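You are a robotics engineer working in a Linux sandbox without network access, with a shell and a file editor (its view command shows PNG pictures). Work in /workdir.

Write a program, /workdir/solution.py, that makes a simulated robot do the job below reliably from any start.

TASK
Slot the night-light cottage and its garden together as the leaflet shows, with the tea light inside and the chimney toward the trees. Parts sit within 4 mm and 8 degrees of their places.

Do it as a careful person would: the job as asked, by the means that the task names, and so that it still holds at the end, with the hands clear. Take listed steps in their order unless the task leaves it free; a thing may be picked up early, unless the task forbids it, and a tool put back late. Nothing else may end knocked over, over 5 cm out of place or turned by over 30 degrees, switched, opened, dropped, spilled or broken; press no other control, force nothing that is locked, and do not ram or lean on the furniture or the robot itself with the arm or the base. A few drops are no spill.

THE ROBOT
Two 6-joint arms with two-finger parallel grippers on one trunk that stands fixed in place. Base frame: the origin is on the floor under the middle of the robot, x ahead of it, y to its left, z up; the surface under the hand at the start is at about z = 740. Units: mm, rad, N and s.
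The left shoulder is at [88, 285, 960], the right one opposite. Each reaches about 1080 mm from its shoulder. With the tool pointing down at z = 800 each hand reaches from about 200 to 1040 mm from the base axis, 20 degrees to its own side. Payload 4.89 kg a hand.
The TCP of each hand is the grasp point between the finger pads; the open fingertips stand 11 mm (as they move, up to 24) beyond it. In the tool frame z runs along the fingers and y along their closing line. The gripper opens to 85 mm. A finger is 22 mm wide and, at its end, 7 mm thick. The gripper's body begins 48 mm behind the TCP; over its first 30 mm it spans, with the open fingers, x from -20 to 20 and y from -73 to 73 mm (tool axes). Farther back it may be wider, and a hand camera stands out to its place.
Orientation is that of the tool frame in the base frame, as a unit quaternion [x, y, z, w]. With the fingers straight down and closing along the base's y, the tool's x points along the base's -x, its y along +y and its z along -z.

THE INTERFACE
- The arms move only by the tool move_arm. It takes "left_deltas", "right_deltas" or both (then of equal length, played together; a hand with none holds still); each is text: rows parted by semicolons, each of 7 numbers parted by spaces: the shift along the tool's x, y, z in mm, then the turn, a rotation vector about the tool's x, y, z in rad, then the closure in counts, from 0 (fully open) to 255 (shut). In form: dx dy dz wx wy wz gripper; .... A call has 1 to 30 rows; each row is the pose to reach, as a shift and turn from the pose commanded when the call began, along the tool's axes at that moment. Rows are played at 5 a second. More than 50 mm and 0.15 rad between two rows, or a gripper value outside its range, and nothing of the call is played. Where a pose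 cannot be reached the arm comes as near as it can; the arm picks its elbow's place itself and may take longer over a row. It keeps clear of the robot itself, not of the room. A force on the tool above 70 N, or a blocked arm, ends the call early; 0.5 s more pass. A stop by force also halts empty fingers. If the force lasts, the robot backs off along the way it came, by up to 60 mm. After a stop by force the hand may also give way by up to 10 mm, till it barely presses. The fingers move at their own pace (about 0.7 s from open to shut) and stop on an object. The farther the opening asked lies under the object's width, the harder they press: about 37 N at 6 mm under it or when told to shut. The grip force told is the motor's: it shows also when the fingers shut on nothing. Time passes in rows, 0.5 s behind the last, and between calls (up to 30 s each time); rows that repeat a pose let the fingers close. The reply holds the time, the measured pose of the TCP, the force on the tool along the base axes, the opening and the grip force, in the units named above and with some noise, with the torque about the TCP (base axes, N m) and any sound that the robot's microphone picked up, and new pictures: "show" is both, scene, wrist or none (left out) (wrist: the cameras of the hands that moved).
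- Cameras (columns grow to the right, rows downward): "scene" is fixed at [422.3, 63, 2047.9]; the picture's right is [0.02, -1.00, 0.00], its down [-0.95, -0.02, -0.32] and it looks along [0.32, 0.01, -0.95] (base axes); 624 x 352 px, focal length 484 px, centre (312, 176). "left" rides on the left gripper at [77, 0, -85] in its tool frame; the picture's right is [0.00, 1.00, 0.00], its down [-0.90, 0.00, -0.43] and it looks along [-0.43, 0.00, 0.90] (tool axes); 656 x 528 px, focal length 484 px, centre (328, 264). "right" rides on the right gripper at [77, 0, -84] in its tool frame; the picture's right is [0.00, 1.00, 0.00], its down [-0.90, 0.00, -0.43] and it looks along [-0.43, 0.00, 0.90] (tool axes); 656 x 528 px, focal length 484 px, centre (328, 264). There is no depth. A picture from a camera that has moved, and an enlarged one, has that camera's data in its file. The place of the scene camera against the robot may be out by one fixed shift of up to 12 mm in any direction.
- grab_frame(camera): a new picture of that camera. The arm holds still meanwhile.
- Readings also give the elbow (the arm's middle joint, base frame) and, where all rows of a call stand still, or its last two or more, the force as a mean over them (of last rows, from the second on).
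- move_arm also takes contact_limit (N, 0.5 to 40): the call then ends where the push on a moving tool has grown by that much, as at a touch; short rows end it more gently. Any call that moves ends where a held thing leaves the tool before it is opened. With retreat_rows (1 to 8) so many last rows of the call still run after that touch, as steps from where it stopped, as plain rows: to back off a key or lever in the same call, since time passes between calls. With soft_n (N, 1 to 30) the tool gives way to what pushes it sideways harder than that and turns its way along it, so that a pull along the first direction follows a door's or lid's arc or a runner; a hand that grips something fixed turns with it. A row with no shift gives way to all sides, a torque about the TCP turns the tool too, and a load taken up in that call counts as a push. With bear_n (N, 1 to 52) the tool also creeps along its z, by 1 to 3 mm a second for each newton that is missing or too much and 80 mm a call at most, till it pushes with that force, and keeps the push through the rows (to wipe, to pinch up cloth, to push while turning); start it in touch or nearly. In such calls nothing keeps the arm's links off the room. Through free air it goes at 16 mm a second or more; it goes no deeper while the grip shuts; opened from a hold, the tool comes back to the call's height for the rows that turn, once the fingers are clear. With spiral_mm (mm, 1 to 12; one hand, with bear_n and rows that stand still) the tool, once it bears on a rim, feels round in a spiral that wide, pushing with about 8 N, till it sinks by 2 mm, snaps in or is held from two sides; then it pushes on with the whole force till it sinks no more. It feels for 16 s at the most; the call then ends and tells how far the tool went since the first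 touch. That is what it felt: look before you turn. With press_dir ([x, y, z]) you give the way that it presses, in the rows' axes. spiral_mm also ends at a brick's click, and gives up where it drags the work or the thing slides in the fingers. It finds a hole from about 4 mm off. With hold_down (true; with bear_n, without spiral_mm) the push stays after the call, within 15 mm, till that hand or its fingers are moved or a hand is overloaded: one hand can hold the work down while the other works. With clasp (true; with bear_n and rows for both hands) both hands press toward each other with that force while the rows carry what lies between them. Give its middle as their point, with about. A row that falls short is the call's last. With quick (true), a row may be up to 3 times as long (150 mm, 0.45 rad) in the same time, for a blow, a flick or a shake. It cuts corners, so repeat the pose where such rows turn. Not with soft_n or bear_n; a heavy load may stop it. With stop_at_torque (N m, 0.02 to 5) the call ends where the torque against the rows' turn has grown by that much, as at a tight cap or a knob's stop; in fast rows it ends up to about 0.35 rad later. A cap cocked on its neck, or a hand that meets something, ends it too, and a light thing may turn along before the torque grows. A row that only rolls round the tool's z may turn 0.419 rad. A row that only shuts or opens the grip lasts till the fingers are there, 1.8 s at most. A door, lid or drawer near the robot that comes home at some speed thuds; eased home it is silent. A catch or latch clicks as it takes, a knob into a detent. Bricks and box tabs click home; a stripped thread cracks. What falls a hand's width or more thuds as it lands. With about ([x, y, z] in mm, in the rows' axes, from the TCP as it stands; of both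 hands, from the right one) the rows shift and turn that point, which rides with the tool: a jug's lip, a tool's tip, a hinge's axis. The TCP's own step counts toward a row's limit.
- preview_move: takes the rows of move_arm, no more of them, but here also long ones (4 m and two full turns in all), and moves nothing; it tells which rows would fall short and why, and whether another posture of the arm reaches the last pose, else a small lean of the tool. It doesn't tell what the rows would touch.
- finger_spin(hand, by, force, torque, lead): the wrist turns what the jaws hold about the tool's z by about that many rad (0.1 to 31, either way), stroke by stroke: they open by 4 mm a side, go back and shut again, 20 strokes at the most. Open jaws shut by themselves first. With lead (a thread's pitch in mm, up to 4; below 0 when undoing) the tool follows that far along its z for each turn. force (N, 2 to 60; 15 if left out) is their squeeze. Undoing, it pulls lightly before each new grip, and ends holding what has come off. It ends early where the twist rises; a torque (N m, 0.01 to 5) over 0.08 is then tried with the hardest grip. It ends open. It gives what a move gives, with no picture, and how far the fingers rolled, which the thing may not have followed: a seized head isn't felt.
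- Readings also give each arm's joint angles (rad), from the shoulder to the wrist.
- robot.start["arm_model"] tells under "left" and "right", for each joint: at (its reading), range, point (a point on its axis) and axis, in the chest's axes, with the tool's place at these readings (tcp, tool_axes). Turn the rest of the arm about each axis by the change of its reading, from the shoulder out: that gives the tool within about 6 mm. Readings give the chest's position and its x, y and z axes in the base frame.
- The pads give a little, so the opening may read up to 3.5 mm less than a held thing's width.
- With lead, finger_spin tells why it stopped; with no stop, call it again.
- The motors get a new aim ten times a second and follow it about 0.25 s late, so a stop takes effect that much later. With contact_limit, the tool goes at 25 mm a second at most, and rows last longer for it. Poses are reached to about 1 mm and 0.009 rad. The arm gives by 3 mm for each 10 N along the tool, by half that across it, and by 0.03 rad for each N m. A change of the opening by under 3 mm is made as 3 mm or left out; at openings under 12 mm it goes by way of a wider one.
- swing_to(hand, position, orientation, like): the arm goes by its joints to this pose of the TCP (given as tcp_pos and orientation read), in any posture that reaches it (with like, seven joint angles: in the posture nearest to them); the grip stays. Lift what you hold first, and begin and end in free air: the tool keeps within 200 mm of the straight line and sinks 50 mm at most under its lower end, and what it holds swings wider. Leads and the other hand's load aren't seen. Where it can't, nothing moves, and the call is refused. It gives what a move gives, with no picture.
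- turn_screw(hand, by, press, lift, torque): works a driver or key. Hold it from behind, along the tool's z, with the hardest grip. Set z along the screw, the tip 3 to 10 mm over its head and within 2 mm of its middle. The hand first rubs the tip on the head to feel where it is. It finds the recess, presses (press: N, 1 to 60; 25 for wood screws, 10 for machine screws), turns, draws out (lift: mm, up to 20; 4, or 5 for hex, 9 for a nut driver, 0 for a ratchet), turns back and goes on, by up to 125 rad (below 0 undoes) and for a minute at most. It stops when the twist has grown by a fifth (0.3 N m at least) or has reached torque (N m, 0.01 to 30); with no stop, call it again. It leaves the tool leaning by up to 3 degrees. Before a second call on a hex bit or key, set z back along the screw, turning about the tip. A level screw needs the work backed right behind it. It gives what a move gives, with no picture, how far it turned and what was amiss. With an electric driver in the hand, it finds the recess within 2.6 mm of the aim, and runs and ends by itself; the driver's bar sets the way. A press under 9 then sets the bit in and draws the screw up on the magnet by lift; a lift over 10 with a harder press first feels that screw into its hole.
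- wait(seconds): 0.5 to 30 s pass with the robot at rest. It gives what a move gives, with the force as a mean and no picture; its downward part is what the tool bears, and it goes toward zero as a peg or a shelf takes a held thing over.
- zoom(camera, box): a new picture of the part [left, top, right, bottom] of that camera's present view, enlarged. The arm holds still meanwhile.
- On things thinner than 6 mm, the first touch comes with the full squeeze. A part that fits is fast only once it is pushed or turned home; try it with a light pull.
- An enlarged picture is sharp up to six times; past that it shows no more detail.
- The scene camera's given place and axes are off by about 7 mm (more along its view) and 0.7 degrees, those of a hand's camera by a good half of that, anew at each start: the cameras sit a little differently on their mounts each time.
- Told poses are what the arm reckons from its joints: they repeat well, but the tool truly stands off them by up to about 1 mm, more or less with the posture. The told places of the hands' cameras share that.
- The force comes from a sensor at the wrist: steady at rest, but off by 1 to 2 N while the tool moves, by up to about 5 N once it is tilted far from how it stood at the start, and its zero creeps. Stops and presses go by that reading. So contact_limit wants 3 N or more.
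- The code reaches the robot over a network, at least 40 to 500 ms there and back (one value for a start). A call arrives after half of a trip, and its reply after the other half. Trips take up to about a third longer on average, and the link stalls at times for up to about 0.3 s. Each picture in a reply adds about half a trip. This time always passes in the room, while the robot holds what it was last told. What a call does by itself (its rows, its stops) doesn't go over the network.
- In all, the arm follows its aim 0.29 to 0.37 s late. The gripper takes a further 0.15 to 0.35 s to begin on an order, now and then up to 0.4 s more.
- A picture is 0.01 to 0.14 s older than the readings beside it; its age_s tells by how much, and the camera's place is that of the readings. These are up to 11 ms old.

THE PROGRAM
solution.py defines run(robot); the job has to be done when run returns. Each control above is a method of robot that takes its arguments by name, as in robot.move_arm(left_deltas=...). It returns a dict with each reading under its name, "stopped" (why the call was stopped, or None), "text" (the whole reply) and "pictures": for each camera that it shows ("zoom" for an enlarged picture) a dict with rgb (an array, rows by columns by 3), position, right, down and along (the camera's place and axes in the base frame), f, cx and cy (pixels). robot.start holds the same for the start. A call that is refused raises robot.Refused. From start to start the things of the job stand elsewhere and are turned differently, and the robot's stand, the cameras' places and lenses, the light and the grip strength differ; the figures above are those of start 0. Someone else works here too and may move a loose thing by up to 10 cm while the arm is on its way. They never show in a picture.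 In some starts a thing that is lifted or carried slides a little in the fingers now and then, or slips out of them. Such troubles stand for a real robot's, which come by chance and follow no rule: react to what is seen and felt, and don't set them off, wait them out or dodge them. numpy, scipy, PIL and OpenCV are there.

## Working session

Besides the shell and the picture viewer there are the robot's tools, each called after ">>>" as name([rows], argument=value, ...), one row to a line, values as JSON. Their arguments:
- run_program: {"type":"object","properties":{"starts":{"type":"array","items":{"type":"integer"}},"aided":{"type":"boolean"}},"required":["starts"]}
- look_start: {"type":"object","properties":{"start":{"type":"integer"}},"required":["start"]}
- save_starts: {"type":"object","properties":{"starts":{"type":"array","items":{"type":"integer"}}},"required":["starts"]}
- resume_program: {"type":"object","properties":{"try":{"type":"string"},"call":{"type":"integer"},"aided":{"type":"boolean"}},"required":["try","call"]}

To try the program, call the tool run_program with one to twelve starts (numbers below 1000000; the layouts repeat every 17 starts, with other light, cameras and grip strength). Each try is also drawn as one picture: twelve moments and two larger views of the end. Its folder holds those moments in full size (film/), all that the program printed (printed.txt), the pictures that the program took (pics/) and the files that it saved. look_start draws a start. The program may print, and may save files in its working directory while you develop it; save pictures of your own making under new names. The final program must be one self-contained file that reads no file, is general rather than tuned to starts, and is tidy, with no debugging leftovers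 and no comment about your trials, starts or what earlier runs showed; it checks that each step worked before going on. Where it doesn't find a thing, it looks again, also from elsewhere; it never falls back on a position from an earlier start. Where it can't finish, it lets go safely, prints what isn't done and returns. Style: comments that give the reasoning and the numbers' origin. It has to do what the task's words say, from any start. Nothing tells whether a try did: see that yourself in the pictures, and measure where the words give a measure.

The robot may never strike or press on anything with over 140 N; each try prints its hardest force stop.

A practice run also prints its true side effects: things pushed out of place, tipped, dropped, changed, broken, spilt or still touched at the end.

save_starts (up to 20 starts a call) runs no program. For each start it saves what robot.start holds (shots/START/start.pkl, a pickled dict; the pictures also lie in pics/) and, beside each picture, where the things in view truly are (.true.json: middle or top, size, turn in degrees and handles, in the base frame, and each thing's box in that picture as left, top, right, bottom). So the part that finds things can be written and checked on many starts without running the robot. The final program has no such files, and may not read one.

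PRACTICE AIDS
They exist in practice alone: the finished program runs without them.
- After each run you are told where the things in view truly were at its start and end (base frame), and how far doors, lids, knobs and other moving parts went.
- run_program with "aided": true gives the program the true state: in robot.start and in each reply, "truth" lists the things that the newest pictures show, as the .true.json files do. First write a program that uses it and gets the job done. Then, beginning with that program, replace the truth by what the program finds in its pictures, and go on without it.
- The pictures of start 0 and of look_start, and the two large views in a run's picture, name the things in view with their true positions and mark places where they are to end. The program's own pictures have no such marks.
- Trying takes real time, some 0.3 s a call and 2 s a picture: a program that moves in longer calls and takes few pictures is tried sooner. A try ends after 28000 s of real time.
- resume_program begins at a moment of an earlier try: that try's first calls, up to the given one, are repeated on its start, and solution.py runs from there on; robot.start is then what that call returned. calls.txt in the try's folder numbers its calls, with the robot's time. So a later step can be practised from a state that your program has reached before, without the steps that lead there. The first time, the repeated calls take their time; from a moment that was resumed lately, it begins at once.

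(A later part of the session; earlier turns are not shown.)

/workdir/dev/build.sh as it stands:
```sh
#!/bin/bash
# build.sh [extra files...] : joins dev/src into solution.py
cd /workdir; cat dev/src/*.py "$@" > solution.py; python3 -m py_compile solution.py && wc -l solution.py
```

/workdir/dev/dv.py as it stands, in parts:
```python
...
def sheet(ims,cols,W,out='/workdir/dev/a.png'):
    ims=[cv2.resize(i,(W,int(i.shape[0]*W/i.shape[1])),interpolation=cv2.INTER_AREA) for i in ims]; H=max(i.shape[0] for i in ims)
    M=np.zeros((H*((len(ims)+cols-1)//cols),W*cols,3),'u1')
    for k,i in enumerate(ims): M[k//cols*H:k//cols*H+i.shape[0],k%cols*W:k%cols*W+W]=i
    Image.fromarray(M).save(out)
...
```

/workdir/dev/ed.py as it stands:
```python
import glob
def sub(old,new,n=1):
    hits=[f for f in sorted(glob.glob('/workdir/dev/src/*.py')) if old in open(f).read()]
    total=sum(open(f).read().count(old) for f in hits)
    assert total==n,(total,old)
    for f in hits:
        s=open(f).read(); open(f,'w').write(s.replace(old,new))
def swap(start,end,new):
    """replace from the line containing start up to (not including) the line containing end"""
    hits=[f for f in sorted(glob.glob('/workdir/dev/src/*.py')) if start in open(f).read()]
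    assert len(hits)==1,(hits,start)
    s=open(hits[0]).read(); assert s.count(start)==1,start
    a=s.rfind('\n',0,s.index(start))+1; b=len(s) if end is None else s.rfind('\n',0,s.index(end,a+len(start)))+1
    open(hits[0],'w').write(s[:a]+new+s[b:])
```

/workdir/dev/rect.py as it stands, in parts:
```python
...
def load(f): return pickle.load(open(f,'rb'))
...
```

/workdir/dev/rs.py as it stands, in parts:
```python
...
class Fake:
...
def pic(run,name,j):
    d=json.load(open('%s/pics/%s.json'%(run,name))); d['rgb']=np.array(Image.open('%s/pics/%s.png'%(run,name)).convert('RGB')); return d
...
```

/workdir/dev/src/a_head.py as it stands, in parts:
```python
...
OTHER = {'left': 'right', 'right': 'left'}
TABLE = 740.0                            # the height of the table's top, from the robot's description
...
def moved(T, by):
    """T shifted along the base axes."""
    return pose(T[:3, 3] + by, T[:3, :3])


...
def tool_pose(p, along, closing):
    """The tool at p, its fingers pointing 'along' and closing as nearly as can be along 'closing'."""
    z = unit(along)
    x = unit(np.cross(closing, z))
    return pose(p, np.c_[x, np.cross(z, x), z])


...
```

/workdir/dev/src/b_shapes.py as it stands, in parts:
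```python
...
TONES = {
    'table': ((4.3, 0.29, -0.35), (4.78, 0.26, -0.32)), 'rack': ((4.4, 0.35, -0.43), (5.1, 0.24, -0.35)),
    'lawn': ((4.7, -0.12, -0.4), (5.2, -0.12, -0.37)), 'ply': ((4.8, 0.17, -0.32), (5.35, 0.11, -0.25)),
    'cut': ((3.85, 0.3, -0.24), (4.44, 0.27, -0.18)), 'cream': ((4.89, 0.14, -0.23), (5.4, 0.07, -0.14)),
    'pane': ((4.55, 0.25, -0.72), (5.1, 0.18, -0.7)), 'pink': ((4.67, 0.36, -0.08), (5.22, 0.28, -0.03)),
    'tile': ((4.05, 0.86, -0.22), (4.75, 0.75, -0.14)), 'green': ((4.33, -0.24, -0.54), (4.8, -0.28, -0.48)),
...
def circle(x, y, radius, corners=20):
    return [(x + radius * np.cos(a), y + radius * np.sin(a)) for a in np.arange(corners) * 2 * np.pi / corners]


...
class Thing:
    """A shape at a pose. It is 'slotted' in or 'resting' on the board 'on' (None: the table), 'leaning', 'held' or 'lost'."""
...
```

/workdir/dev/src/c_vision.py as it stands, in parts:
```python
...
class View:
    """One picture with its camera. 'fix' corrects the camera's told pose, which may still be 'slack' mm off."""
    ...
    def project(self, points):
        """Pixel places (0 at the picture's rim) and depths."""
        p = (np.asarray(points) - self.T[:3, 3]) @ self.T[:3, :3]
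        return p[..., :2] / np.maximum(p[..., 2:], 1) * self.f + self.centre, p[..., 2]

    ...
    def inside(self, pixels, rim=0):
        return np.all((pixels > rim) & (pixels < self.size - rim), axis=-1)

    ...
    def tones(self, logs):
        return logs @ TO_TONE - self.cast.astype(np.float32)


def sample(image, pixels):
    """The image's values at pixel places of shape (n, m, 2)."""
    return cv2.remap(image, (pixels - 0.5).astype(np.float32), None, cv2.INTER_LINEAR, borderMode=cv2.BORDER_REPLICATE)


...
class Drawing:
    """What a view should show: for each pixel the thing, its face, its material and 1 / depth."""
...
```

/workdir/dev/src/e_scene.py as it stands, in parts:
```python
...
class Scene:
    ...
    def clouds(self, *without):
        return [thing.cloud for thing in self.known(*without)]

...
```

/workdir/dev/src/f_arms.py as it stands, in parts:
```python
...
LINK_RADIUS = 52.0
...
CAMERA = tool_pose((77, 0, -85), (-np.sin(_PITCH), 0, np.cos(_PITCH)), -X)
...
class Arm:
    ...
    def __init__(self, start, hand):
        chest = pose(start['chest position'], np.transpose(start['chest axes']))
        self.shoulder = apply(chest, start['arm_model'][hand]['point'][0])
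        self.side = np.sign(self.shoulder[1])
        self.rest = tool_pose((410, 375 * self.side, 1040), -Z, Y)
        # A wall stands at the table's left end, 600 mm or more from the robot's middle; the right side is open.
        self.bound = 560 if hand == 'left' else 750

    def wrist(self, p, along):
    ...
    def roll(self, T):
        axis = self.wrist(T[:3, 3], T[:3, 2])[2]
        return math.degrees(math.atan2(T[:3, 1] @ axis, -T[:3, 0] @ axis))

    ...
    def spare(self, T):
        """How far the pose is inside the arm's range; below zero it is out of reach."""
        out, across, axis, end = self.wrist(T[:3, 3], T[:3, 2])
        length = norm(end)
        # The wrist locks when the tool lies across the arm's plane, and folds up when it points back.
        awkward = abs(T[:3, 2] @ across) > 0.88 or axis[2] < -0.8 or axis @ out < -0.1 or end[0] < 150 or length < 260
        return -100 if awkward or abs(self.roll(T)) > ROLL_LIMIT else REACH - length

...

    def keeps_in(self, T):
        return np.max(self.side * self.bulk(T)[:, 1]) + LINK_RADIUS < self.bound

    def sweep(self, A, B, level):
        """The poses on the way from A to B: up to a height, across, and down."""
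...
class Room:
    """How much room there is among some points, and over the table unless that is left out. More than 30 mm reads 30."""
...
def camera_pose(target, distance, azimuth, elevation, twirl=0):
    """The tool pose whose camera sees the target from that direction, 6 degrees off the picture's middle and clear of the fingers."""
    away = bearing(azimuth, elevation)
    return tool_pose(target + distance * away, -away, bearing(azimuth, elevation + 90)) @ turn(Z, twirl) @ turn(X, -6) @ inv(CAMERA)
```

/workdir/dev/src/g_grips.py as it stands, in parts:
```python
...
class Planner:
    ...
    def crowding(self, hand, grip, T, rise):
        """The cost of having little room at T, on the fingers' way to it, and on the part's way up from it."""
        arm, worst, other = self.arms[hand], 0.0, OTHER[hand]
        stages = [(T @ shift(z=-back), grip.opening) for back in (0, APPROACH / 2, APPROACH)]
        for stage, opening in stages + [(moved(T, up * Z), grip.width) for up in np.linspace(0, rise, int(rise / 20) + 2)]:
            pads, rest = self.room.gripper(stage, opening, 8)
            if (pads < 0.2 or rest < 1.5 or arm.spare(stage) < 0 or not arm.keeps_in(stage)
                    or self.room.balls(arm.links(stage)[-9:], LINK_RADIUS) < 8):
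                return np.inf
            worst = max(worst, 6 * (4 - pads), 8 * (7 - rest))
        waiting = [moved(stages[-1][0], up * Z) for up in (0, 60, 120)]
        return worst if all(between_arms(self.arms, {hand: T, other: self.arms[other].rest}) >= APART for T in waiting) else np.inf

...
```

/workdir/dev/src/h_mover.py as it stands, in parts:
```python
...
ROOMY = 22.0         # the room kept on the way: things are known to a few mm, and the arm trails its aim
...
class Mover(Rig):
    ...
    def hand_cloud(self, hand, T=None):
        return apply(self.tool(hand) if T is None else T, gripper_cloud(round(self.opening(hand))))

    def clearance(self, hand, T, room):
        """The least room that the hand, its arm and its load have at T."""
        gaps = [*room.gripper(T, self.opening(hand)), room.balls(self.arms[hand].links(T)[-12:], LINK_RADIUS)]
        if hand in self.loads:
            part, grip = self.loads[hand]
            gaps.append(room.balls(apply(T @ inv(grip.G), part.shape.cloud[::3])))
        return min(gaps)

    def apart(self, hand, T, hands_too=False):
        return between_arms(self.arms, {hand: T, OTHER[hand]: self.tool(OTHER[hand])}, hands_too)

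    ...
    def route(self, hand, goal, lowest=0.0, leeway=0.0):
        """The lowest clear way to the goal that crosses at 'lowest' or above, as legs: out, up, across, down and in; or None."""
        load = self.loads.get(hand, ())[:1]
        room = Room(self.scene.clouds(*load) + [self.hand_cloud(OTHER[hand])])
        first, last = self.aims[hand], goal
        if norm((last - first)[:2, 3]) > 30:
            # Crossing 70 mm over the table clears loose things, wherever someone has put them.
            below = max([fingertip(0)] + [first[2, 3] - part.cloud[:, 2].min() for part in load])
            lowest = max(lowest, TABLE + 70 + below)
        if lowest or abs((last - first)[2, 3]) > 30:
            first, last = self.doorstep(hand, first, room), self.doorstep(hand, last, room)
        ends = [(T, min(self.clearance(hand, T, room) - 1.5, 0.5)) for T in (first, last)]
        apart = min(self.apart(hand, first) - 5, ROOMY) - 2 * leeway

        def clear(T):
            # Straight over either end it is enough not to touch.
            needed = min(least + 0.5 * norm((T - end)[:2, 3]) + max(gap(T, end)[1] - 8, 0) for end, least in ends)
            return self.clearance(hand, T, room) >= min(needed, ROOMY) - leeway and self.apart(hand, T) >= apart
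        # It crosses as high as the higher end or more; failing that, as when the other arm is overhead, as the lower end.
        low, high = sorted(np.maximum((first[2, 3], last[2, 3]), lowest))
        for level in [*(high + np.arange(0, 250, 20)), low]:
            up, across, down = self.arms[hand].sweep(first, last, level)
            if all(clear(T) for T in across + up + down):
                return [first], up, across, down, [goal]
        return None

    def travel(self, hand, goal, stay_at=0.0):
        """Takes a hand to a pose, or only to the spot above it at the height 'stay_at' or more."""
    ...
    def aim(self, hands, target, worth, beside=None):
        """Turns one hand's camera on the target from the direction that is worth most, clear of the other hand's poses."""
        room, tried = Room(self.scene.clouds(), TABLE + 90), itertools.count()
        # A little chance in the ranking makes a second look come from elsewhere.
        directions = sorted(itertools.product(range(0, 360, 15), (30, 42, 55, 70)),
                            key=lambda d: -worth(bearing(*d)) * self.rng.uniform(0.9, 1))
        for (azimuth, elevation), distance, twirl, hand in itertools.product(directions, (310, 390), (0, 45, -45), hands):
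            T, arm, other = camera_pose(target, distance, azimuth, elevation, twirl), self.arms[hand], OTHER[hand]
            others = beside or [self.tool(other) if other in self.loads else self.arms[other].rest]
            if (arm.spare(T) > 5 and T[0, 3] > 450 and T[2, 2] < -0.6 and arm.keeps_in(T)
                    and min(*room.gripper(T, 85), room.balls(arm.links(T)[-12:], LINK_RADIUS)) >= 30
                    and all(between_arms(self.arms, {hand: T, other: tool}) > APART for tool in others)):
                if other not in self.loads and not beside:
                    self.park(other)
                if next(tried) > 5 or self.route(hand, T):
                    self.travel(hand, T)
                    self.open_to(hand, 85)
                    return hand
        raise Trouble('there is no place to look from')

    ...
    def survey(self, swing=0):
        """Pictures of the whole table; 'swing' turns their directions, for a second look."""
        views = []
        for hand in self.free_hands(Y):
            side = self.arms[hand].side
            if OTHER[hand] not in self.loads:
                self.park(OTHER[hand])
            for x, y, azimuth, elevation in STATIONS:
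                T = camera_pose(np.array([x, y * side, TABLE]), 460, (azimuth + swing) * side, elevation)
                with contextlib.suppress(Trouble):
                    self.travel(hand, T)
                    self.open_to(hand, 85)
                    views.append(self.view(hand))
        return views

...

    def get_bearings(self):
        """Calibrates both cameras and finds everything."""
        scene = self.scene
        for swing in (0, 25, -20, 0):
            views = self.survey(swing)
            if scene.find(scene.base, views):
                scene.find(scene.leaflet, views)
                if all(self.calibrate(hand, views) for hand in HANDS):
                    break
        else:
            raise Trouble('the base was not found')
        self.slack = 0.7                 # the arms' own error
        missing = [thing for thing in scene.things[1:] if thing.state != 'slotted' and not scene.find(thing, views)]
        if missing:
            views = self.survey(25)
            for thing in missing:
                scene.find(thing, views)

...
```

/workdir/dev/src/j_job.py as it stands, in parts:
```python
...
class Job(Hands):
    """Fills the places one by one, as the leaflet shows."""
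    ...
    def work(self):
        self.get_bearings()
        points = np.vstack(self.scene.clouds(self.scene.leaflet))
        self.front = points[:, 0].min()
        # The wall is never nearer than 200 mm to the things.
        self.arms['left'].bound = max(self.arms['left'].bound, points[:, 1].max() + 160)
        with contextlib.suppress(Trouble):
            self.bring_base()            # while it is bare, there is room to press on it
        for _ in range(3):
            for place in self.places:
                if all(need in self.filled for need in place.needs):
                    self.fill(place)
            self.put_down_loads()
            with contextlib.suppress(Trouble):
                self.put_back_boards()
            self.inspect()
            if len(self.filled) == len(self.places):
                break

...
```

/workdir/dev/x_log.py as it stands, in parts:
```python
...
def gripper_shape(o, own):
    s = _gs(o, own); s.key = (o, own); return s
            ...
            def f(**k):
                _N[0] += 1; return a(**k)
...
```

View /workdir/dev/a.png

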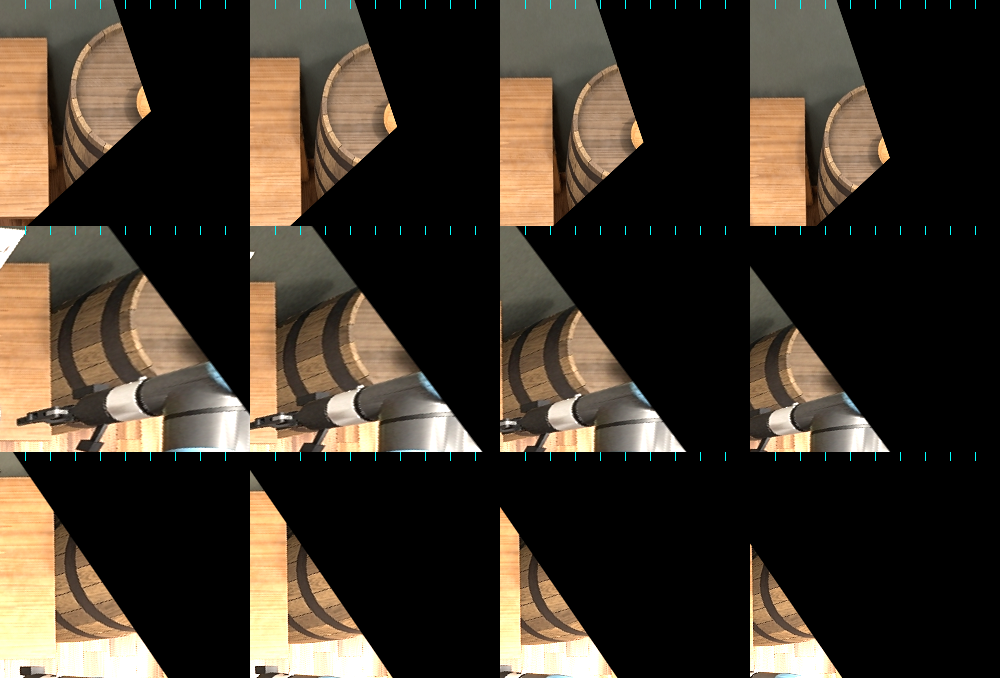

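```bash
cd /workdir/dev; cp -r src src_018; cat > e1.py <<'E'
from ed import *
sub('''        self.rest = tool_pose((410, 375 * self.side, 1040), -Z, Y)
        # A wall stands at the table's left end, 600 mm or more from the robot's middle; the right side is open.
        self.bound = 560 if hand == 'left' else 750
''','''        self.confine(495)                # until the room has been seen: what the arm takes up when it points ahead

    def confine(self, bound, top=np.inf):
        """Keeps the arm within 'bound' mm to its side of the robot's middle, wherever it is lower than 'top'."""
        self.bound, self.top = bound, top
        self.rest = self.drawn_in(tool_pose((410, 375 * self.side, 1040), -Z, Y))
''')
sub('''    def keeps_in(self, T):
        return np.max(self.side * self.bulk(T)[:, 1]) + LINK_RADIUS < self.bound
''','''    def overhang(self, T):
        """How far the arm stands out past its bound."""
        bulk = self.bulk(T)
        return np.max(self.side * bulk[:, 1] + LINK_RADIUS - self.bound, where=bulk[:, 2] - LINK_RADIUS < self.top, initial=0)

    def drawn_in(self, T):
        """T, shifted toward the robot's middle as far as the bound asks."""
        shifted = [moved(T, -self.side * by * Y) for by in range(0, 200, 10)]
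        return min(shifted, key=self.overhang)
''')
sub('arm.spare(stage) < 0 or not arm.keeps_in(stage)','arm.spare(stage) < 0 or arm.overhang(stage) > 0')
sub('and arm.keeps_in(T)','and arm.overhang(T) == 0',2)
sub('''        apart = min(self.apart(hand, first) - 5, ROOMY) - 2 * leeway
''','''        apart = min(self.apart(hand, first) - 5, ROOMY) - 2 * leeway
        overhang = max(arm.overhang(first), arm.overhang(last)) + 5
''')
sub('''        load = self.loads.get(hand, ())[:1]
        room = Room(self.scene.clouds(*load) + [self.hand_cloud(OTHER[hand])])''','''        arm, load = self.arms[hand], self.loads.get(hand, ())[:1]
        room = Room(self.scene.clouds(*load) + [self.hand_cloud(OTHER[hand])])''')
sub('''            return self.clearance(hand, T, room) >= min(needed, ROOMY) - leeway and self.apart(hand, T) >= apart
''','''            return (self.clearance(hand, T, room) >= min(needed, ROOMY) - leeway and self.apart(hand, T) >= apart
                    and arm.overhang(T) <= overhang)
''')
sub('up, across, down = self.arms[hand].sweep(first, last, level)','up, across, down = arm.sweep(first, last, level)')
sub('''            side = self.arms[hand].side
            if OTHER[hand] not in self.loads:''','''            arm = self.arms[hand]
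            if OTHER[hand] not in self.loads:''')
sub('''                T = camera_pose(np.array([x, y * side, TABLE]), 460, (azimuth + swing) * side, elevation)
                with contextlib.suppress(Trouble):
                    self.travel(hand, T)
''','''                T = camera_pose(np.array([x, y * arm.side, TABLE]), 460, (azimuth + swing) * arm.side, elevation)
                with contextlib.suppress(Trouble):
                    self.travel(hand, arm.drawn_in(T))
''')
sub('''    def get_bearings(self):
        """Calibrates both cameras and finds everything."""
        scene = self.scene
''','''    def find_bounds(self):
        """Finds the table's left end, where its brown gives way to the grey-green wall, and bounds both arms by it."""
        xs, ys = np.arange(660, 1000, 10), np.arange(380, 860, 4)
        strip = np.stack(np.broadcast_arrays(xs, ys[:, None], TABLE), axis=-1)
        for azimuth in (-135, -105, -160):
            with contextlib.suppress(Trouble):
                self.travel('left', camera_pose(np.array([790, 520, TABLE]), 520, azimuth, 52, -azimuth - 180))
                view = self.view('left')
                pixels = view.project(strip)[0]
                hidden = ~view.inside(pixels) | (sample(Drawing(view, []).nearness, pixels) > 0)
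                red = np.ma.median(np.ma.array(view.tones(sample(view.logs, pixels))[..., 1], mask=hidden), axis=1)
                # Shadows hardly change the hue, and the median along the table's depth passes over things on it.
                steps = np.ma.array([red[k - 8:k].mean() - red[k:k + 8].mean() for k in range(8, len(ys) - 8)]).filled(0)
                if steps.max() > TONES['table'][1][1] / 2:
                    end = ys[8 + np.argmax(steps)]
                    # The joints' housings stand out 20 mm more than the links, which is just the gap to the wall.
                    self.arms['left'].confine(end - 15)
                    # Past the other end, 1230 mm off, is a barrel that stands 160 mm higher than the table.
                    self.arms['right'].confine(1230 - end + 30, TABLE + 180)
                    return
        print('The wall was not found, so the arms keep close in.')

    def get_bearings(self):
        """Calibrates both cameras and finds everything."""
        scene = self.scene
        self.find_bounds()
''')
sub('''        points = np.vstack(self.scene.clouds(self.scene.leaflet))
        self.front = points[:, 0].min()
        # The wall is never nearer than 200 mm to the things.
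        self.arms['left'].bound = max(self.arms['left'].bound, points[:, 1].max() + 160)
''','''        self.front = np.vstack(self.scene.clouds(self.scene.leaflet))[:, 0].min()
''')
E
python3 e1.py; ./build.sh; cat > t_w.py <<'E'
from rs import *
np.set_printoptions(precision=1,suppress=True,linewidth=200)
j=Job(Fake()); a=j.arms['left']
print(a.rest[:3,3], j.arms['right'].rest[:3,3])
for az in (-135,-105,-160):
  for tw in (-az-180,0,az+180):
    T=camera_pose(np.array([790,520,TABLE]),520,az,52,tw); print(az,tw,T[:3,3],T[:3,2]*100,'cam',(T@CAMERA)[:3,3],'spare',a.spare(T),'roll',a.roll(T),'maxy',a.bulk(T)[:,1].max(), 'right', (T@CAMERA)[:3,0]*100)
E
cat dv.py | head -20; python3 t_w.py
```

```text
2238 solution.py
import sys,glob,pickle,json,time,numpy as np
from PIL import Image
np.set_printoptions(precision=2,suppress=True,linewidth=200)
for f in sorted(glob.glob('/workdir/dev/src/*.py')): exec(compile(open(f).read(),f,'exec'),globals())
def load(f): return pickle.load(open(f,'rb'))
def toolT(rd,h): return pose(rd[h+'_tcp_pos'],Rotation.from_quat(rd[h+'_orientation']).as_matrix())
def overlay(view,scene,targets=None,k=1,box=None):
    d=Drawing(view,scene); im=cv2.resize(view.rgb,None,fx=k,fy=k,interpolation=cv2.INTER_CUBIC)
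    for t in (targets or d.things):
        if t not in d.things: continue
        o=Outline(view,d,t).search(1.0); e=o.errors()[0]
        for p,q,ee,sc in zip(o.pixels,o.quality,e,o.scale):
            cv2.circle(im,tuple(int(round((v*k-.5)*16)) for v in p),14,(0,255,255) if q>.4 and abs(ee)<.5+1/sc else (255,0,255),-1,cv2.LINE_AA,4)
    if box is not None: im=im[int(box[1]*k):int(box[3]*k),int(box[0]*k):int(box[2]*k)]
    return im
def sheet(ims,cols,W,out='/workdir/dev/a.png'):
    ims=[cv2.resize(i,(W,int(i.shape[0]*W/i.shape[1])),interpolation=cv2.INTER_AREA) for i in ims]; H=max(i.shape[0] for i in ims)
    M=np.zeros((H*((len(ims)+cols-1)//cols),W*cols,3),'u1')
    for k,i in enumerate(ims): M[k//cols*H:k//cols*H+i.shape[0],k%cols*W:k%cols*W+W]=i
    Image.fromarray(M).save(out)
[ 410.  315. 1040.] [ 410. -315. 1040.]
-135 -45 [ 605.   379.2 1085.6] [ 44.6  11.2 -88.8] cam [ 563.6  293.6 1149.8] spare 368.53307992919156 roll -75.99996550011102 maxy 470.928208366235 right [-89.4  10.6 -43.5]
-135 0 [ 634.3  364.3 1093.6] [ 22.4  22.4 -94.8] cam [ 563.6  293.6 1149.8] spare 275.33830603250783 roll -40.82686867752232 maxy 439.37491606747415 right [-70.7  70.7  -0. ]
-135 45 [ 649.2  335.  1085.6] [ 11.2  44.6 -88.8] cam [ 563.6  293.6 1149.8] spare 229.33392315580704 roll -9.490600432910778 maxy 410.16237675919297 right [-10.6  89.4  43.5]
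-105 -75 [ 685.1  293.5 1073.4] [ 44.4  41.1 -79.6] cam [ 707.1  210.8 1149.8] spare 284.3957194887156 roll -146.9874720027211 maxy 403.61808769196443 right [-44.7 -66.8 -59.5]
-105 0 [ 733.   307.3 1093.6] [  8.2  30.6 -94.8] cam [ 707.1  210.8 1149.8] spare 143.6925746890097 roll -79.03229634708262 maxy 405.9835672768761 right [-96.6  25.9   0. ]
-105 75 [ 767.6  271.4 1073.4] [-17.9  57.8 -79.6] cam [ 707.1  210.8 1149.8] spare 35.45228520037176 roll -23.691081834727353 maxy 358.4745701891525 right [-5.3 80.2 59.5]
-160 -20 [ 576.   458.2 1091.9] [ 35.2   0.7 -93.6] cam [ 489.2  410.5 1149.8] spare 358.92408196360395 roll -16.159993030693688 maxy 543.2294920332462 right [-57.5  79.1 -21.1]
-160 0 [ 583.1  444.7 1093.6] [ 29.8  10.9 -94.8] cam [ 489.2  410.5 1149.8] spare 341.24108644238123 roll -2.753863205205717 maxy 518.6370491934858 right [-34.2  94.    0. ]
-160 20 [ 586.3  429.8 1091.9] [ 27.4  22.1 -93.6] cam [ 489.2  410.5 1149.8] spare 336.0822813687926 roll 10.756191688351992 maxy 488.78439139637265 right [-6.8 97.5 21.1]
```

```bash
cd /workdir/dev; python3 - <<'E'
from ed import *
sub('''        for azimuth in (-135, -105, -160):
            with contextlib.suppress(Trouble):
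                self.travel('left', camera_pose(np.array([790, 520, TABLE]), 520, azimuth, 52, -azimuth - 180))
''','''        for azimuth in (-135, -115, -145):
            with contextlib.suppress(Trouble):
                T = camera_pose(np.array([790, 520, TABLE]), 520, azimuth, 52, azimuth + 180)
                self.travel('left', self.arms['left'].drawn_in(T))
''')
E
cat > x_wall.py <<'E'


def run(robot):
    job = Job(robot)
    job.find_bounds()
    print('end', job.arms['left'].bound + 15, job.arms['left'].rest[:3, 3], job.arms['right'].rest[:3, 3], job.now['time_s'])
E
./build.sh dev/x_wall.py
```

```text
2245 solution.py
```

>>> run_program(starts=[78,0,3,7,8,61])

```text
start 78: the program ran to its end; ended at 4 s after 2 calls; force stops 0; side effects: none; picture: runs/020_start78/film.png
truly, at the start (base frame, mm): cottage garden base middle [765.0, -100.0, 748.0], turned 168.0 degrees; battery tea light middle [663.0, -16.0, 773.0], turned -161.0 degrees; cottage door wall middle [856.0, 148.0, 778.0], turned -89.0 degrees; cottage window wall middle [896.0, 149.0, 778.0], turned -89.0 degrees; pink cottage gable middle [936.0, 150.0, 786.0], turned -89.0 degrees; pink cottage gable middle [976.0, 151.0, 786.0], turned -89.0 degrees; red cottage roof middle [731.0, 264.0, 771.0], turned -170.0 degrees; grey chimney middle [899.0, -171.0, 750.0], turned -138.0 degrees; green tree stem middle [954.0, -268.0, 781.0], turned -87.0 degrees; green tree crown middle [958.0, -352.0, 789.0], turned -87.0 degrees; teal tree stem middle [919.0, -354.0, 772.0], turned -87.0 degrees; teal tree crown middle [914.0, -271.0, 779.0], turned -87.0 degrees; white picket fence middle [834.0, -272.0, 762.0], turned -87.0 degrees; white picket fence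 middle [839.0, -361.0, 762.0], turned -87.0 degrees; white picket fence middle [876.0, -315.0, 762.0], turned -87.0 degrees; red toadstool middle [1049.0, -347.0, 757.0], turned -20.0 degrees
truly, at the end (base frame, mm): cottage garden base middle [765.0, -100.0, 748.0], turned 168.0 degrees; pink cottage gable middle [936.0, 150.0, 786.0], turned -89.0 degrees; pink cottage gable middle [976.0, 151.0, 786.0], turned -89.0 degrees; red cottage roof middle [731.0, 264.0, 771.0], turned -170.0 degrees; grey chimney middle [899.0, -171.0, 750.0], turned -138.0 degrees; green tree stem middle [954.0, -268.0, 781.0], turned -87.0 degrees; green tree crown middle [958.0, -352.0, 789.0], turned -87.0 degrees; teal tree stem middle [919.0, -354.0, 772.0], turned -87.0 degrees; teal tree crown middle [914.0, -271.0, 779.0], turned -87.0 degrees; white picket fence middle [834.0, -272.0, 762.0], turned -87.0 degrees; white picket fence middle [839.0, -361.0, 762.0], turned -87.0 degrees; white picket fence middle [876.0, -315.0, 762.0], turned -87.0 degrees; red toadstool middle [1049.0, -347.0, 757.0], turned -20.0 degrees; red toadstool middle [656.0, -241.0, 757.0], turned 115.0 degrees; small parts block middle [738.0, -338.0, 747.0], turned -90.0 degrees; slotted parts rack middle [896.0, -313.0, 747.0], turned -87.0 degrees
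end 524 [ 410.  335. 1040.] [ 410. -375. 1040.] 3.8

start 0: the program ran to its end; ended at 3 s after 2 calls; force stops 0; side effects: none; picture: runs/020_start0/film.png
truly, at the start (base frame, mm): cottage garden base middle [836.0, 76.0, 748.0], turned -83.0 degrees; battery tea light middle [821.0, 83.0, 773.0], turned 87.0 degrees; cottage door wall middle [832.0, 329.0, 778.0], turned -103.0 degrees; cottage window wall middle [872.0, 320.0, 778.0], turned -103.0 degrees; pink cottage gable middle [911.0, 311.0, 786.0], turned -103.0 degrees; pink cottage gable middle [950.0, 303.0, 786.0], turned -103.0 degrees; red cottage roof middle [716.0, 389.0, 771.0], turned 94.0 degrees; grey chimney middle [989.0, -160.0, 762.0], turned 20.0 degrees; green tree stem middle [935.0, -153.0, 781.0], turned -89.0 degrees; green tree crown middle [937.0, -237.0, 789.0], turned -89.0 degrees; teal tree stem middle [897.0, -238.0, 772.0], turned -89.0 degrees; teal tree crown middle [895.0, -154.0, 779.0], turned -89.0 degrees; white picket fence middle [815.0, -153.0, 762.0], turned -89.0 degrees; white picket fence middle [817.0, -243.0, 762.0], turned -89.0 degrees; white picket fence middle [856.0, -197.0, 762.0], turned -89.0 degrees; red toadstool middle [745.0, -86.0, 757.0], turned -124.0 degrees
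truly, at the end (base frame, mm): cottage garden base middle [836.0, 76.0, 748.0], turned -83.0 degrees; battery tea light middle [821.0, 83.0, 773.0], turned 87.0 degrees; cottage door wall middle [832.0, 329.0, 778.0], turned -103.0 degrees; cottage window wall middle [872.0, 320.0, 778.0], turned -103.0 degrees; pink cottage gable middle [911.0, 311.0, 786.0], turned -103.0 degrees; pink cottage gable middle [950.0, 303.0, 786.0], turned -103.0 degrees; red cottage roof middle [716.0, 389.0, 771.0], turned 94.0 degrees; grey chimney middle [989.0, -160.0, 762.0], turned 20.0 degrees; green tree stem middle [935.0, -153.0, 781.0], turned -89.0 degrees; green tree crown middle [937.0, -237.0, 789.0], turned -89.0 degrees; teal tree stem middle [897.0, -238.0, 772.0], turned -89.0 degrees; teal tree crown middle [895.0, -154.0, 779.0], turned -89.0 degrees; white picket fence middle [815.0, -153.0, 762.0], turned -89.0 degrees; white picket fence middle [817.0, -243.0, 762.0], turned -89.0 degrees; white picket fence middle [856.0, -197.0, 762.0], turned -89.0 degrees; red toadstool middle [745.0, -86.0, 757.0], turned -124.0 degrees
end 668 [ 410.  375. 1040.] [ 410. -375. 1040.] 3.0

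start 3: the program ran to its end; ended at 4 s after 2 calls; force stops 0; side effects: none; picture: runs/020_start3/film.png
truly, at the start (base frame, mm): cottage garden base middle [894.0, -37.0, 748.0], turned -101.0 degrees; battery tea light middle [647.0, -331.0, 757.0], turned 90.0 degrees; cottage door wall middle [856.0, 227.0, 778.0], turned -85.0 degrees; cottage window wall middle [896.0, 231.0, 778.0], turned -85.0 degrees; pink cottage gable middle [936.0, 235.0, 786.0], turned -85.0 degrees; pink cottage gable middle [975.0, 238.0, 786.0], turned -85.0 degrees; red cottage roof middle [694.0, 157.0, 771.0], turned 51.0 degrees; grey chimney middle [1026.0, -240.0, 749.0], turned -69.0 degrees; green tree stem middle [962.0, -243.0, 781.0], turned -90.0 degrees; green tree crown middle [963.0, -327.0, 789.0], turned -90.0 degrees; teal tree stem middle [923.0, -328.0, 772.0], turned -90.0 degrees; teal tree crown middle [922.0, -244.0, 779.0], turned -90.0 degrees; white picket fence middle [842.0, -241.0, 762.0], turned -90.0 degrees; white picket fence middle [843.0, -331.0, 762.0], turned -90.0 degrees; white picket fence middle [883.0, -286.0, 762.0], turned -90.0 degrees; red toadstool middle [713.0, -21.0, 757.0], turned 15.0 degrees
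truly, at the end (base frame, mm): cottage garden base middle [894.0, -37.0, 748.0], turned -101.0 degrees; battery tea light middle [647.0, -331.0, 757.0], turned 90.0 degrees; cottage door wall middle [856.0, 227.0, 778.0], turned -85.0 degrees; cottage window wall middle [896.0, 231.0, 778.0], turned -85.0 degrees; pink cottage gable middle [936.0, 235.0, 786.0], turned -85.0 degrees; pink cottage gable middle [975.0, 238.0, 786.0], turned -85.0 degrees; red cottage roof middle [694.0, 157.0, 771.0], turned 51.0 degrees; grey chimney middle [1026.0, -240.0, 749.0], turned -69.0 degrees; green tree stem middle [962.0, -243.0, 781.0], turned -90.0 degrees; green tree crown middle [963.0, -327.0, 789.0], turned -90.0 degrees; teal tree stem middle [923.0, -328.0, 772.0], turned -90.0 degrees; teal tree crown middle [922.0, -244.0, 779.0], turned -90.0 degrees; white picket fence middle [842.0, -241.0, 762.0], turned -90.0 degrees; white picket fence middle [843.0, -331.0, 762.0], turned -90.0 degrees; white picket fence middle [883.0, -286.0, 762.0], turned -90.0 degrees; red toadstool middle [713.0, -21.0, 757.0], turned 15.0 degrees
end 572 [ 410.  375. 1040.] [ 410. -375. 1040.] 3.6

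start 7: the program ran to its end; ended at 5 s after 2 calls; force stops 0; side effects: none; picture: runs/020_start7/film.png
truly, at the start (base frame, mm): cottage garden base middle [914.0, -12.0, 748.0], turned -88.0 degrees; battery tea light middle [850.0, 127.0, 757.0], turned -146.0 degrees; cottage door wall middle [829.0, 269.0, 778.0], turned -93.0 degrees; cottage window wall middle [869.0, 267.0, 778.0], turned -93.0 degrees; pink cottage gable middle [909.0, 265.0, 786.0], turned -93.0 degrees; pink cottage gable middle [949.0, 263.0, 786.0], turned -93.0 degrees; red cottage roof middle [703.0, 273.0, 771.0], turned -118.0 degrees; grey chimney middle [635.0, -71.0, 762.0], turned 49.0 degrees; green tree stem middle [945.0, -243.0, 781.0], turned -94.0 degrees; green tree crown middle [939.0, -327.0, 789.0], turned -94.0 degrees; teal tree stem middle [899.0, -324.0, 772.0], turned -94.0 degrees; teal tree crown middle [905.0, -240.0, 779.0], turned -94.0 degrees; white picket fence middle [826.0, -231.0, 762.0], turned -94.0 degrees; white picket fence middle [819.0, -321.0, 762.0], turned -94.0 degrees; white picket fence middle [862.0, -279.0, 762.0], turned -94.0 degrees; red toadstool middle [673.0, 58.0, 757.0], turned -9.0 degrees
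truly, at the end (base frame, mm): cottage garden base middle [914.0, -12.0, 748.0], turned -88.0 degrees; battery tea light middle [850.0, 127.0, 757.0], turned -146.0 degrees; cottage door wall middle [829.0, 269.0, 778.0], turned -93.0 degrees; cottage window wall middle [869.0, 267.0, 778.0], turned -93.0 degrees; pink cottage gable middle [909.0, 265.0, 786.0], turned -93.0 degrees; pink cottage gable middle [949.0, 263.0, 786.0], turned -93.0 degrees; red cottage roof middle [703.0, 273.0, 771.0], turned -118.0 degrees; grey chimney middle [635.0, -71.0, 762.0], turned 49.0 degrees; green tree stem middle [945.0, -243.0, 781.0], turned -94.0 degrees; green tree crown middle [939.0, -327.0, 789.0], turned -94.0 degrees; teal tree stem middle [899.0, -324.0, 772.0], turned -94.0 degrees; teal tree crown middle [905.0, -240.0, 779.0], turned -94.0 degrees; white picket fence middle [826.0, -231.0, 762.0], turned -94.0 degrees; white picket fence middle [819.0, -321.0, 762.0], turned -94.0 degrees; white picket fence middle [862.0, -279.0, 762.0], turned -94.0 degrees; red toadstool middle [673.0, 58.0, 757.0], turned -9.0 degrees
end 624 [ 410.  375. 1040.] [ 410. -375. 1040.] 3.8

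start 8: the program ran to its end; ended at 4 s after 2 calls; force stops 0; side effects: none; picture: runs/020_start8/film.png
truly, at the start (base frame, mm): cottage garden base middle [749.0, -11.0, 748.0], turned -11.0 degrees; battery tea light middle [622.0, 79.0, 764.0], turned -17.0 degrees; cottage door wall middle [841.0, 202.0, 778.0], turned -77.0 degrees; cottage window wall middle [880.0, 211.0, 778.0], turned -77.0 degrees; pink cottage gable middle [919.0, 220.0, 786.0], turned -77.0 degrees; pink cottage gable middle [958.0, 229.0, 786.0], turned -77.0 degrees; red cottage roof middle [711.0, 253.0, 771.0], turned 101.0 degrees; grey chimney middle [904.0, -57.0, 762.0], turned -177.0 degrees; green tree stem middle [984.0, -184.0, 781.0], turned -95.0 degrees; green tree crown middle [977.0, -268.0, 789.0], turned -95.0 degrees; teal tree stem middle [937.0, -264.0, 772.0], turned -95.0 degrees; teal tree crown middle [944.0, -181.0, 779.0], turned -95.0 degrees; white picket fence middle [865.0, -171.0, 762.0], turned -95.0 degrees; white picket fence middle [857.0, -260.0, 762.0], turned -95.0 degrees; white picket fence middle [901.0, -219.0, 762.0], turned -95.0 degrees; red toadstool middle [647.0, -300.0, 757.0], turned 0.0 degrees
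truly, at the end (base frame, mm): cottage garden base middle [749.0, -11.0, 748.0], turned -11.0 degrees; battery tea light middle [622.0, 79.0, 764.0], turned -17.0 degrees; cottage door wall middle [841.0, 202.0, 778.0], turned -77.0 degrees; cottage window wall middle [880.0, 211.0, 778.0], turned -77.0 degrees; pink cottage gable middle [919.0, 220.0, 786.0], turned -77.0 degrees; pink cottage gable middle [958.0, 229.0, 786.0], turned -77.0 degrees; red cottage roof middle [711.0, 253.0, 771.0], turned 101.0 degrees; grey chimney middle [904.0, -57.0, 762.0], turned -177.0 degrees; green tree stem middle [984.0, -184.0, 781.0], turned -95.0 degrees; green tree crown middle [977.0, -268.0, 789.0], turned -95.0 degrees; teal tree stem middle [937.0, -264.0, 772.0], turned -95.0 degrees; teal tree crown middle [944.0, -181.0, 779.0], turned -95.0 degrees; white picket fence middle [865.0, -171.0, 762.0], turned -95.0 degrees; white picket fence middle [857.0, -260.0, 762.0], turned -95.0 degrees; white picket fence middle [901.0, -219.0, 762.0], turned -95.0 degrees; red toadstool middle [647.0, -300.0, 757.0], turned 0.0 degrees
end 624 [ 410.  375. 1040.] [ 410. -375. 1040.] 3.1

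start 61: the program ran to its end; ended at 4 s after 2 calls; force stops 0; side effects: none; picture: runs/020_start61/film.png
truly, at the start (base frame, mm): cottage garden base middle [765.0, -100.0, 748.0], turned 168.0 degrees; battery tea light middle [663.0, -16.0, 773.0], turned -161.0 degrees; cottage door wall middle [856.0, 148.0, 778.0], turned -89.0 degrees; cottage window wall middle [896.0, 149.0, 778.0], turned -89.0 degrees; pink cottage gable middle [936.0, 150.0, 786.0], turned -89.0 degrees; pink cottage gable middle [976.0, 151.0, 786.0], turned -89.0 degrees; red cottage roof middle [731.0, 264.0, 771.0], turned -170.0 degrees; grey chimney middle [899.0, -171.0, 750.0], turned -138.0 degrees; green tree stem middle [954.0, -268.0, 781.0], turned -87.0 degrees; green tree crown middle [958.0, -352.0, 789.0], turned -87.0 degrees; teal tree stem middle [919.0, -354.0, 772.0], turned -87.0 degrees; teal tree crown middle [914.0, -271.0, 779.0], turned -87.0 degrees; white picket fence middle [834.0, -272.0, 762.0], turned -87.0 degrees; white picket fence middle [839.0, -361.0, 762.0], turned -87.0 degrees; white picket fence middle [876.0, -315.0, 762.0], turned -87.0 degrees; red toadstool middle [1049.0, -347.0, 757.0], turned -20.0 degrees
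truly, at the end (base frame, mm): cottage garden base middle [765.0, -100.0, 748.0], turned 168.0 degrees; battery tea light middle [663.0, -16.0, 773.0], turned -161.0 degrees; cottage door wall middle [856.0, 148.0, 778.0], turned -89.0 degrees; cottage window wall middle [896.0, 149.0, 778.0], turned -89.0 degrees; pink cottage gable middle [936.0, 150.0, 786.0], turned -89.0 degrees; pink cottage gable middle [976.0, 151.0, 786.0], turned -89.0 degrees; red cottage roof middle [731.0, 264.0, 771.0], turned -170.0 degrees; grey chimney middle [899.0, -171.0, 750.0], turned -138.0 degrees; green tree stem middle [954.0, -268.0, 781.0], turned -87.0 degrees; green tree crown middle [958.0, -352.0, 789.0], turned -87.0 degrees; teal tree stem middle [919.0, -354.0, 772.0], turned -87.0 degrees; teal tree crown middle [914.0, -271.0, 779.0], turned -87.0 degrees; white picket fence middle [834.0, -272.0, 762.0], turned -87.0 degrees; white picket fence middle [839.0, -361.0, 762.0], turned -87.0 degrees; white picket fence middle [876.0, -315.0, 762.0], turned -87.0 degrees; red toadstool middle [1049.0, -347.0, 757.0], turned -20.0 degrees
end 524 [ 410.  335. 1040.] [ 410. -375. 1040.] 3.4
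```

```bash
cd /workdir/dev; cat > t_w2.py <<'E'
from rs import *
ims=[]
for s,e in ((78,524),(0,668),(3,572),(7,624),(8,624),(61,524)):
    run='/workdir/runs/020_start%d'%s; f=sorted(glob.glob(run+'/pics/*_left.png'))[-1]
    v=View(pic(run,f.split('/')[-1][:-4],None)); im=v.rgb.copy()
    for x in range(660,1000,20): cv2.circle(im,tuple(v.project([x,e,TABLE])[0].astype(int).tolist()),2,(0,255,255),-1)
    ims.append(im)
sheet(ims,3,430)
E
python3 t_w2.py
```

```text
(no output)
```

View /workdir/dev/a.png

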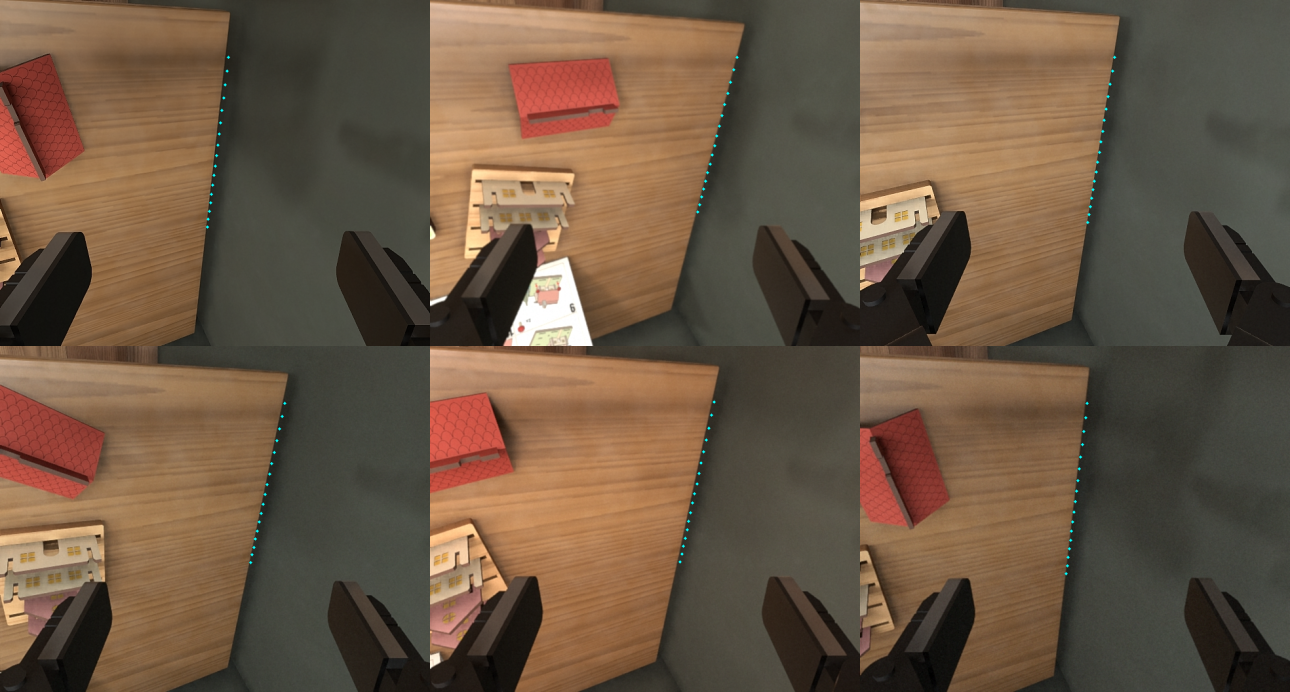

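```bash
cd /workdir/dev; python3 - <<'E'
from ed import *
swap("                red = np.ma.median(","                    # The joints' housings",'''                # Shadows hardly change the hue, and the median along the table's depth passes over things on it.
                red = np.ma.median(np.ma.array(view.tones(sample(view.logs, pixels))[..., 1], mask=hidden), axis=1)
                votes = np.cumsum(np.sign(red - TONES['table'][1][1] / 2).filled(0))
                if votes.max() > max(votes[-1], 0) + 10:
                    end = ys[np.argmax(votes)]
''')
E
cat > t_w3.py <<'E'
from rs import *
xs, ys = np.arange(660, 1000, 10), np.arange(380, 860, 4)
strip = np.stack(np.broadcast_arrays(xs, ys[:, None], TABLE), axis=-1)
for s,e in ((78,524),(0,668),(3,572),(7,624),(8,624),(61,524)):
    run='/workdir/runs/020_start%d'%s; f=sorted(glob.glob(run+'/pics/*_left.png'))[-1]
    view=View(pic(run,f.split('/')[-1][:-4],None)); view.hands=[Thing('hand',view.told@inv(CAMERA),gripper_shape(85.,True))]
    pixels = view.project(strip)[0]
    hidden = ~view.inside(pixels) | (sample(Drawing(view, []).nearness, pixels) > 0)
    red = np.ma.median(np.ma.array(view.tones(sample(view.logs, pixels))[..., 1], mask=hidden), axis=1)
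    votes = np.cumsum(np.sign(red - TONES['table'][1][1] / 2).filled(0))
    print(s,e,ys[np.argmax(votes)],votes.max(),votes[-1],red[::8].filled(9).round(2))
E
python3 t_w3.py; python3 - <<'E'
import glob,pickle,numpy as np
C=np.array([pickle.load(open(f,'rb'))[0]['casts'][h] for f in glob.glob('/workdir/runs/01[678]_*/world_*.pkl') for h in ('left','right')]); print(C.min(0),C.max(0),C.std(0))
E
```

```text
78 524 520 36.0 -48.0 [ 0.27  0.27  0.27  0.27  0.27 -0.01  0.    0.01  0.01  0.01  0.01  0.    0.    0.   -0.  ]
0 668 664 72.0 24.0 [ 0.27  0.28  0.29  0.28  0.28  0.29  0.29  0.29  0.29  0.13  0.01  0.01  0.    0.   -0.  ]
3 572 568 48.0 -24.0 [ 0.24  0.24  0.25  0.25  0.25  0.25  0.07 -0.03 -0.02 -0.02 -0.02 -0.02 -0.03 -0.03 -0.02]
7 624 620 61.0 2.0 [ 0.24  0.26  0.25  0.25  0.26  0.26  0.25  0.26 -0.02 -0.03 -0.02 -0.02 -0.02 -0.02 -0.02]
8 624 620 61.0 2.0 [0.32 0.33 0.33 0.33 0.33 0.33 0.33 0.33 0.05 0.06 0.06 0.06 0.06 0.06 0.06]
61 524 520 36.0 -48.0 [ 0.26  0.26  0.26  0.26  0.27 -0.02 -0.01 -0.01 -0.    0.    0.    0.    0.   -0.01 -0.01]
[-0.29668446 -0.07386101 -0.03278101] [0.06098967 0.04746997 0.05616629] [0.07863017 0.02191602 0.02396886]
```

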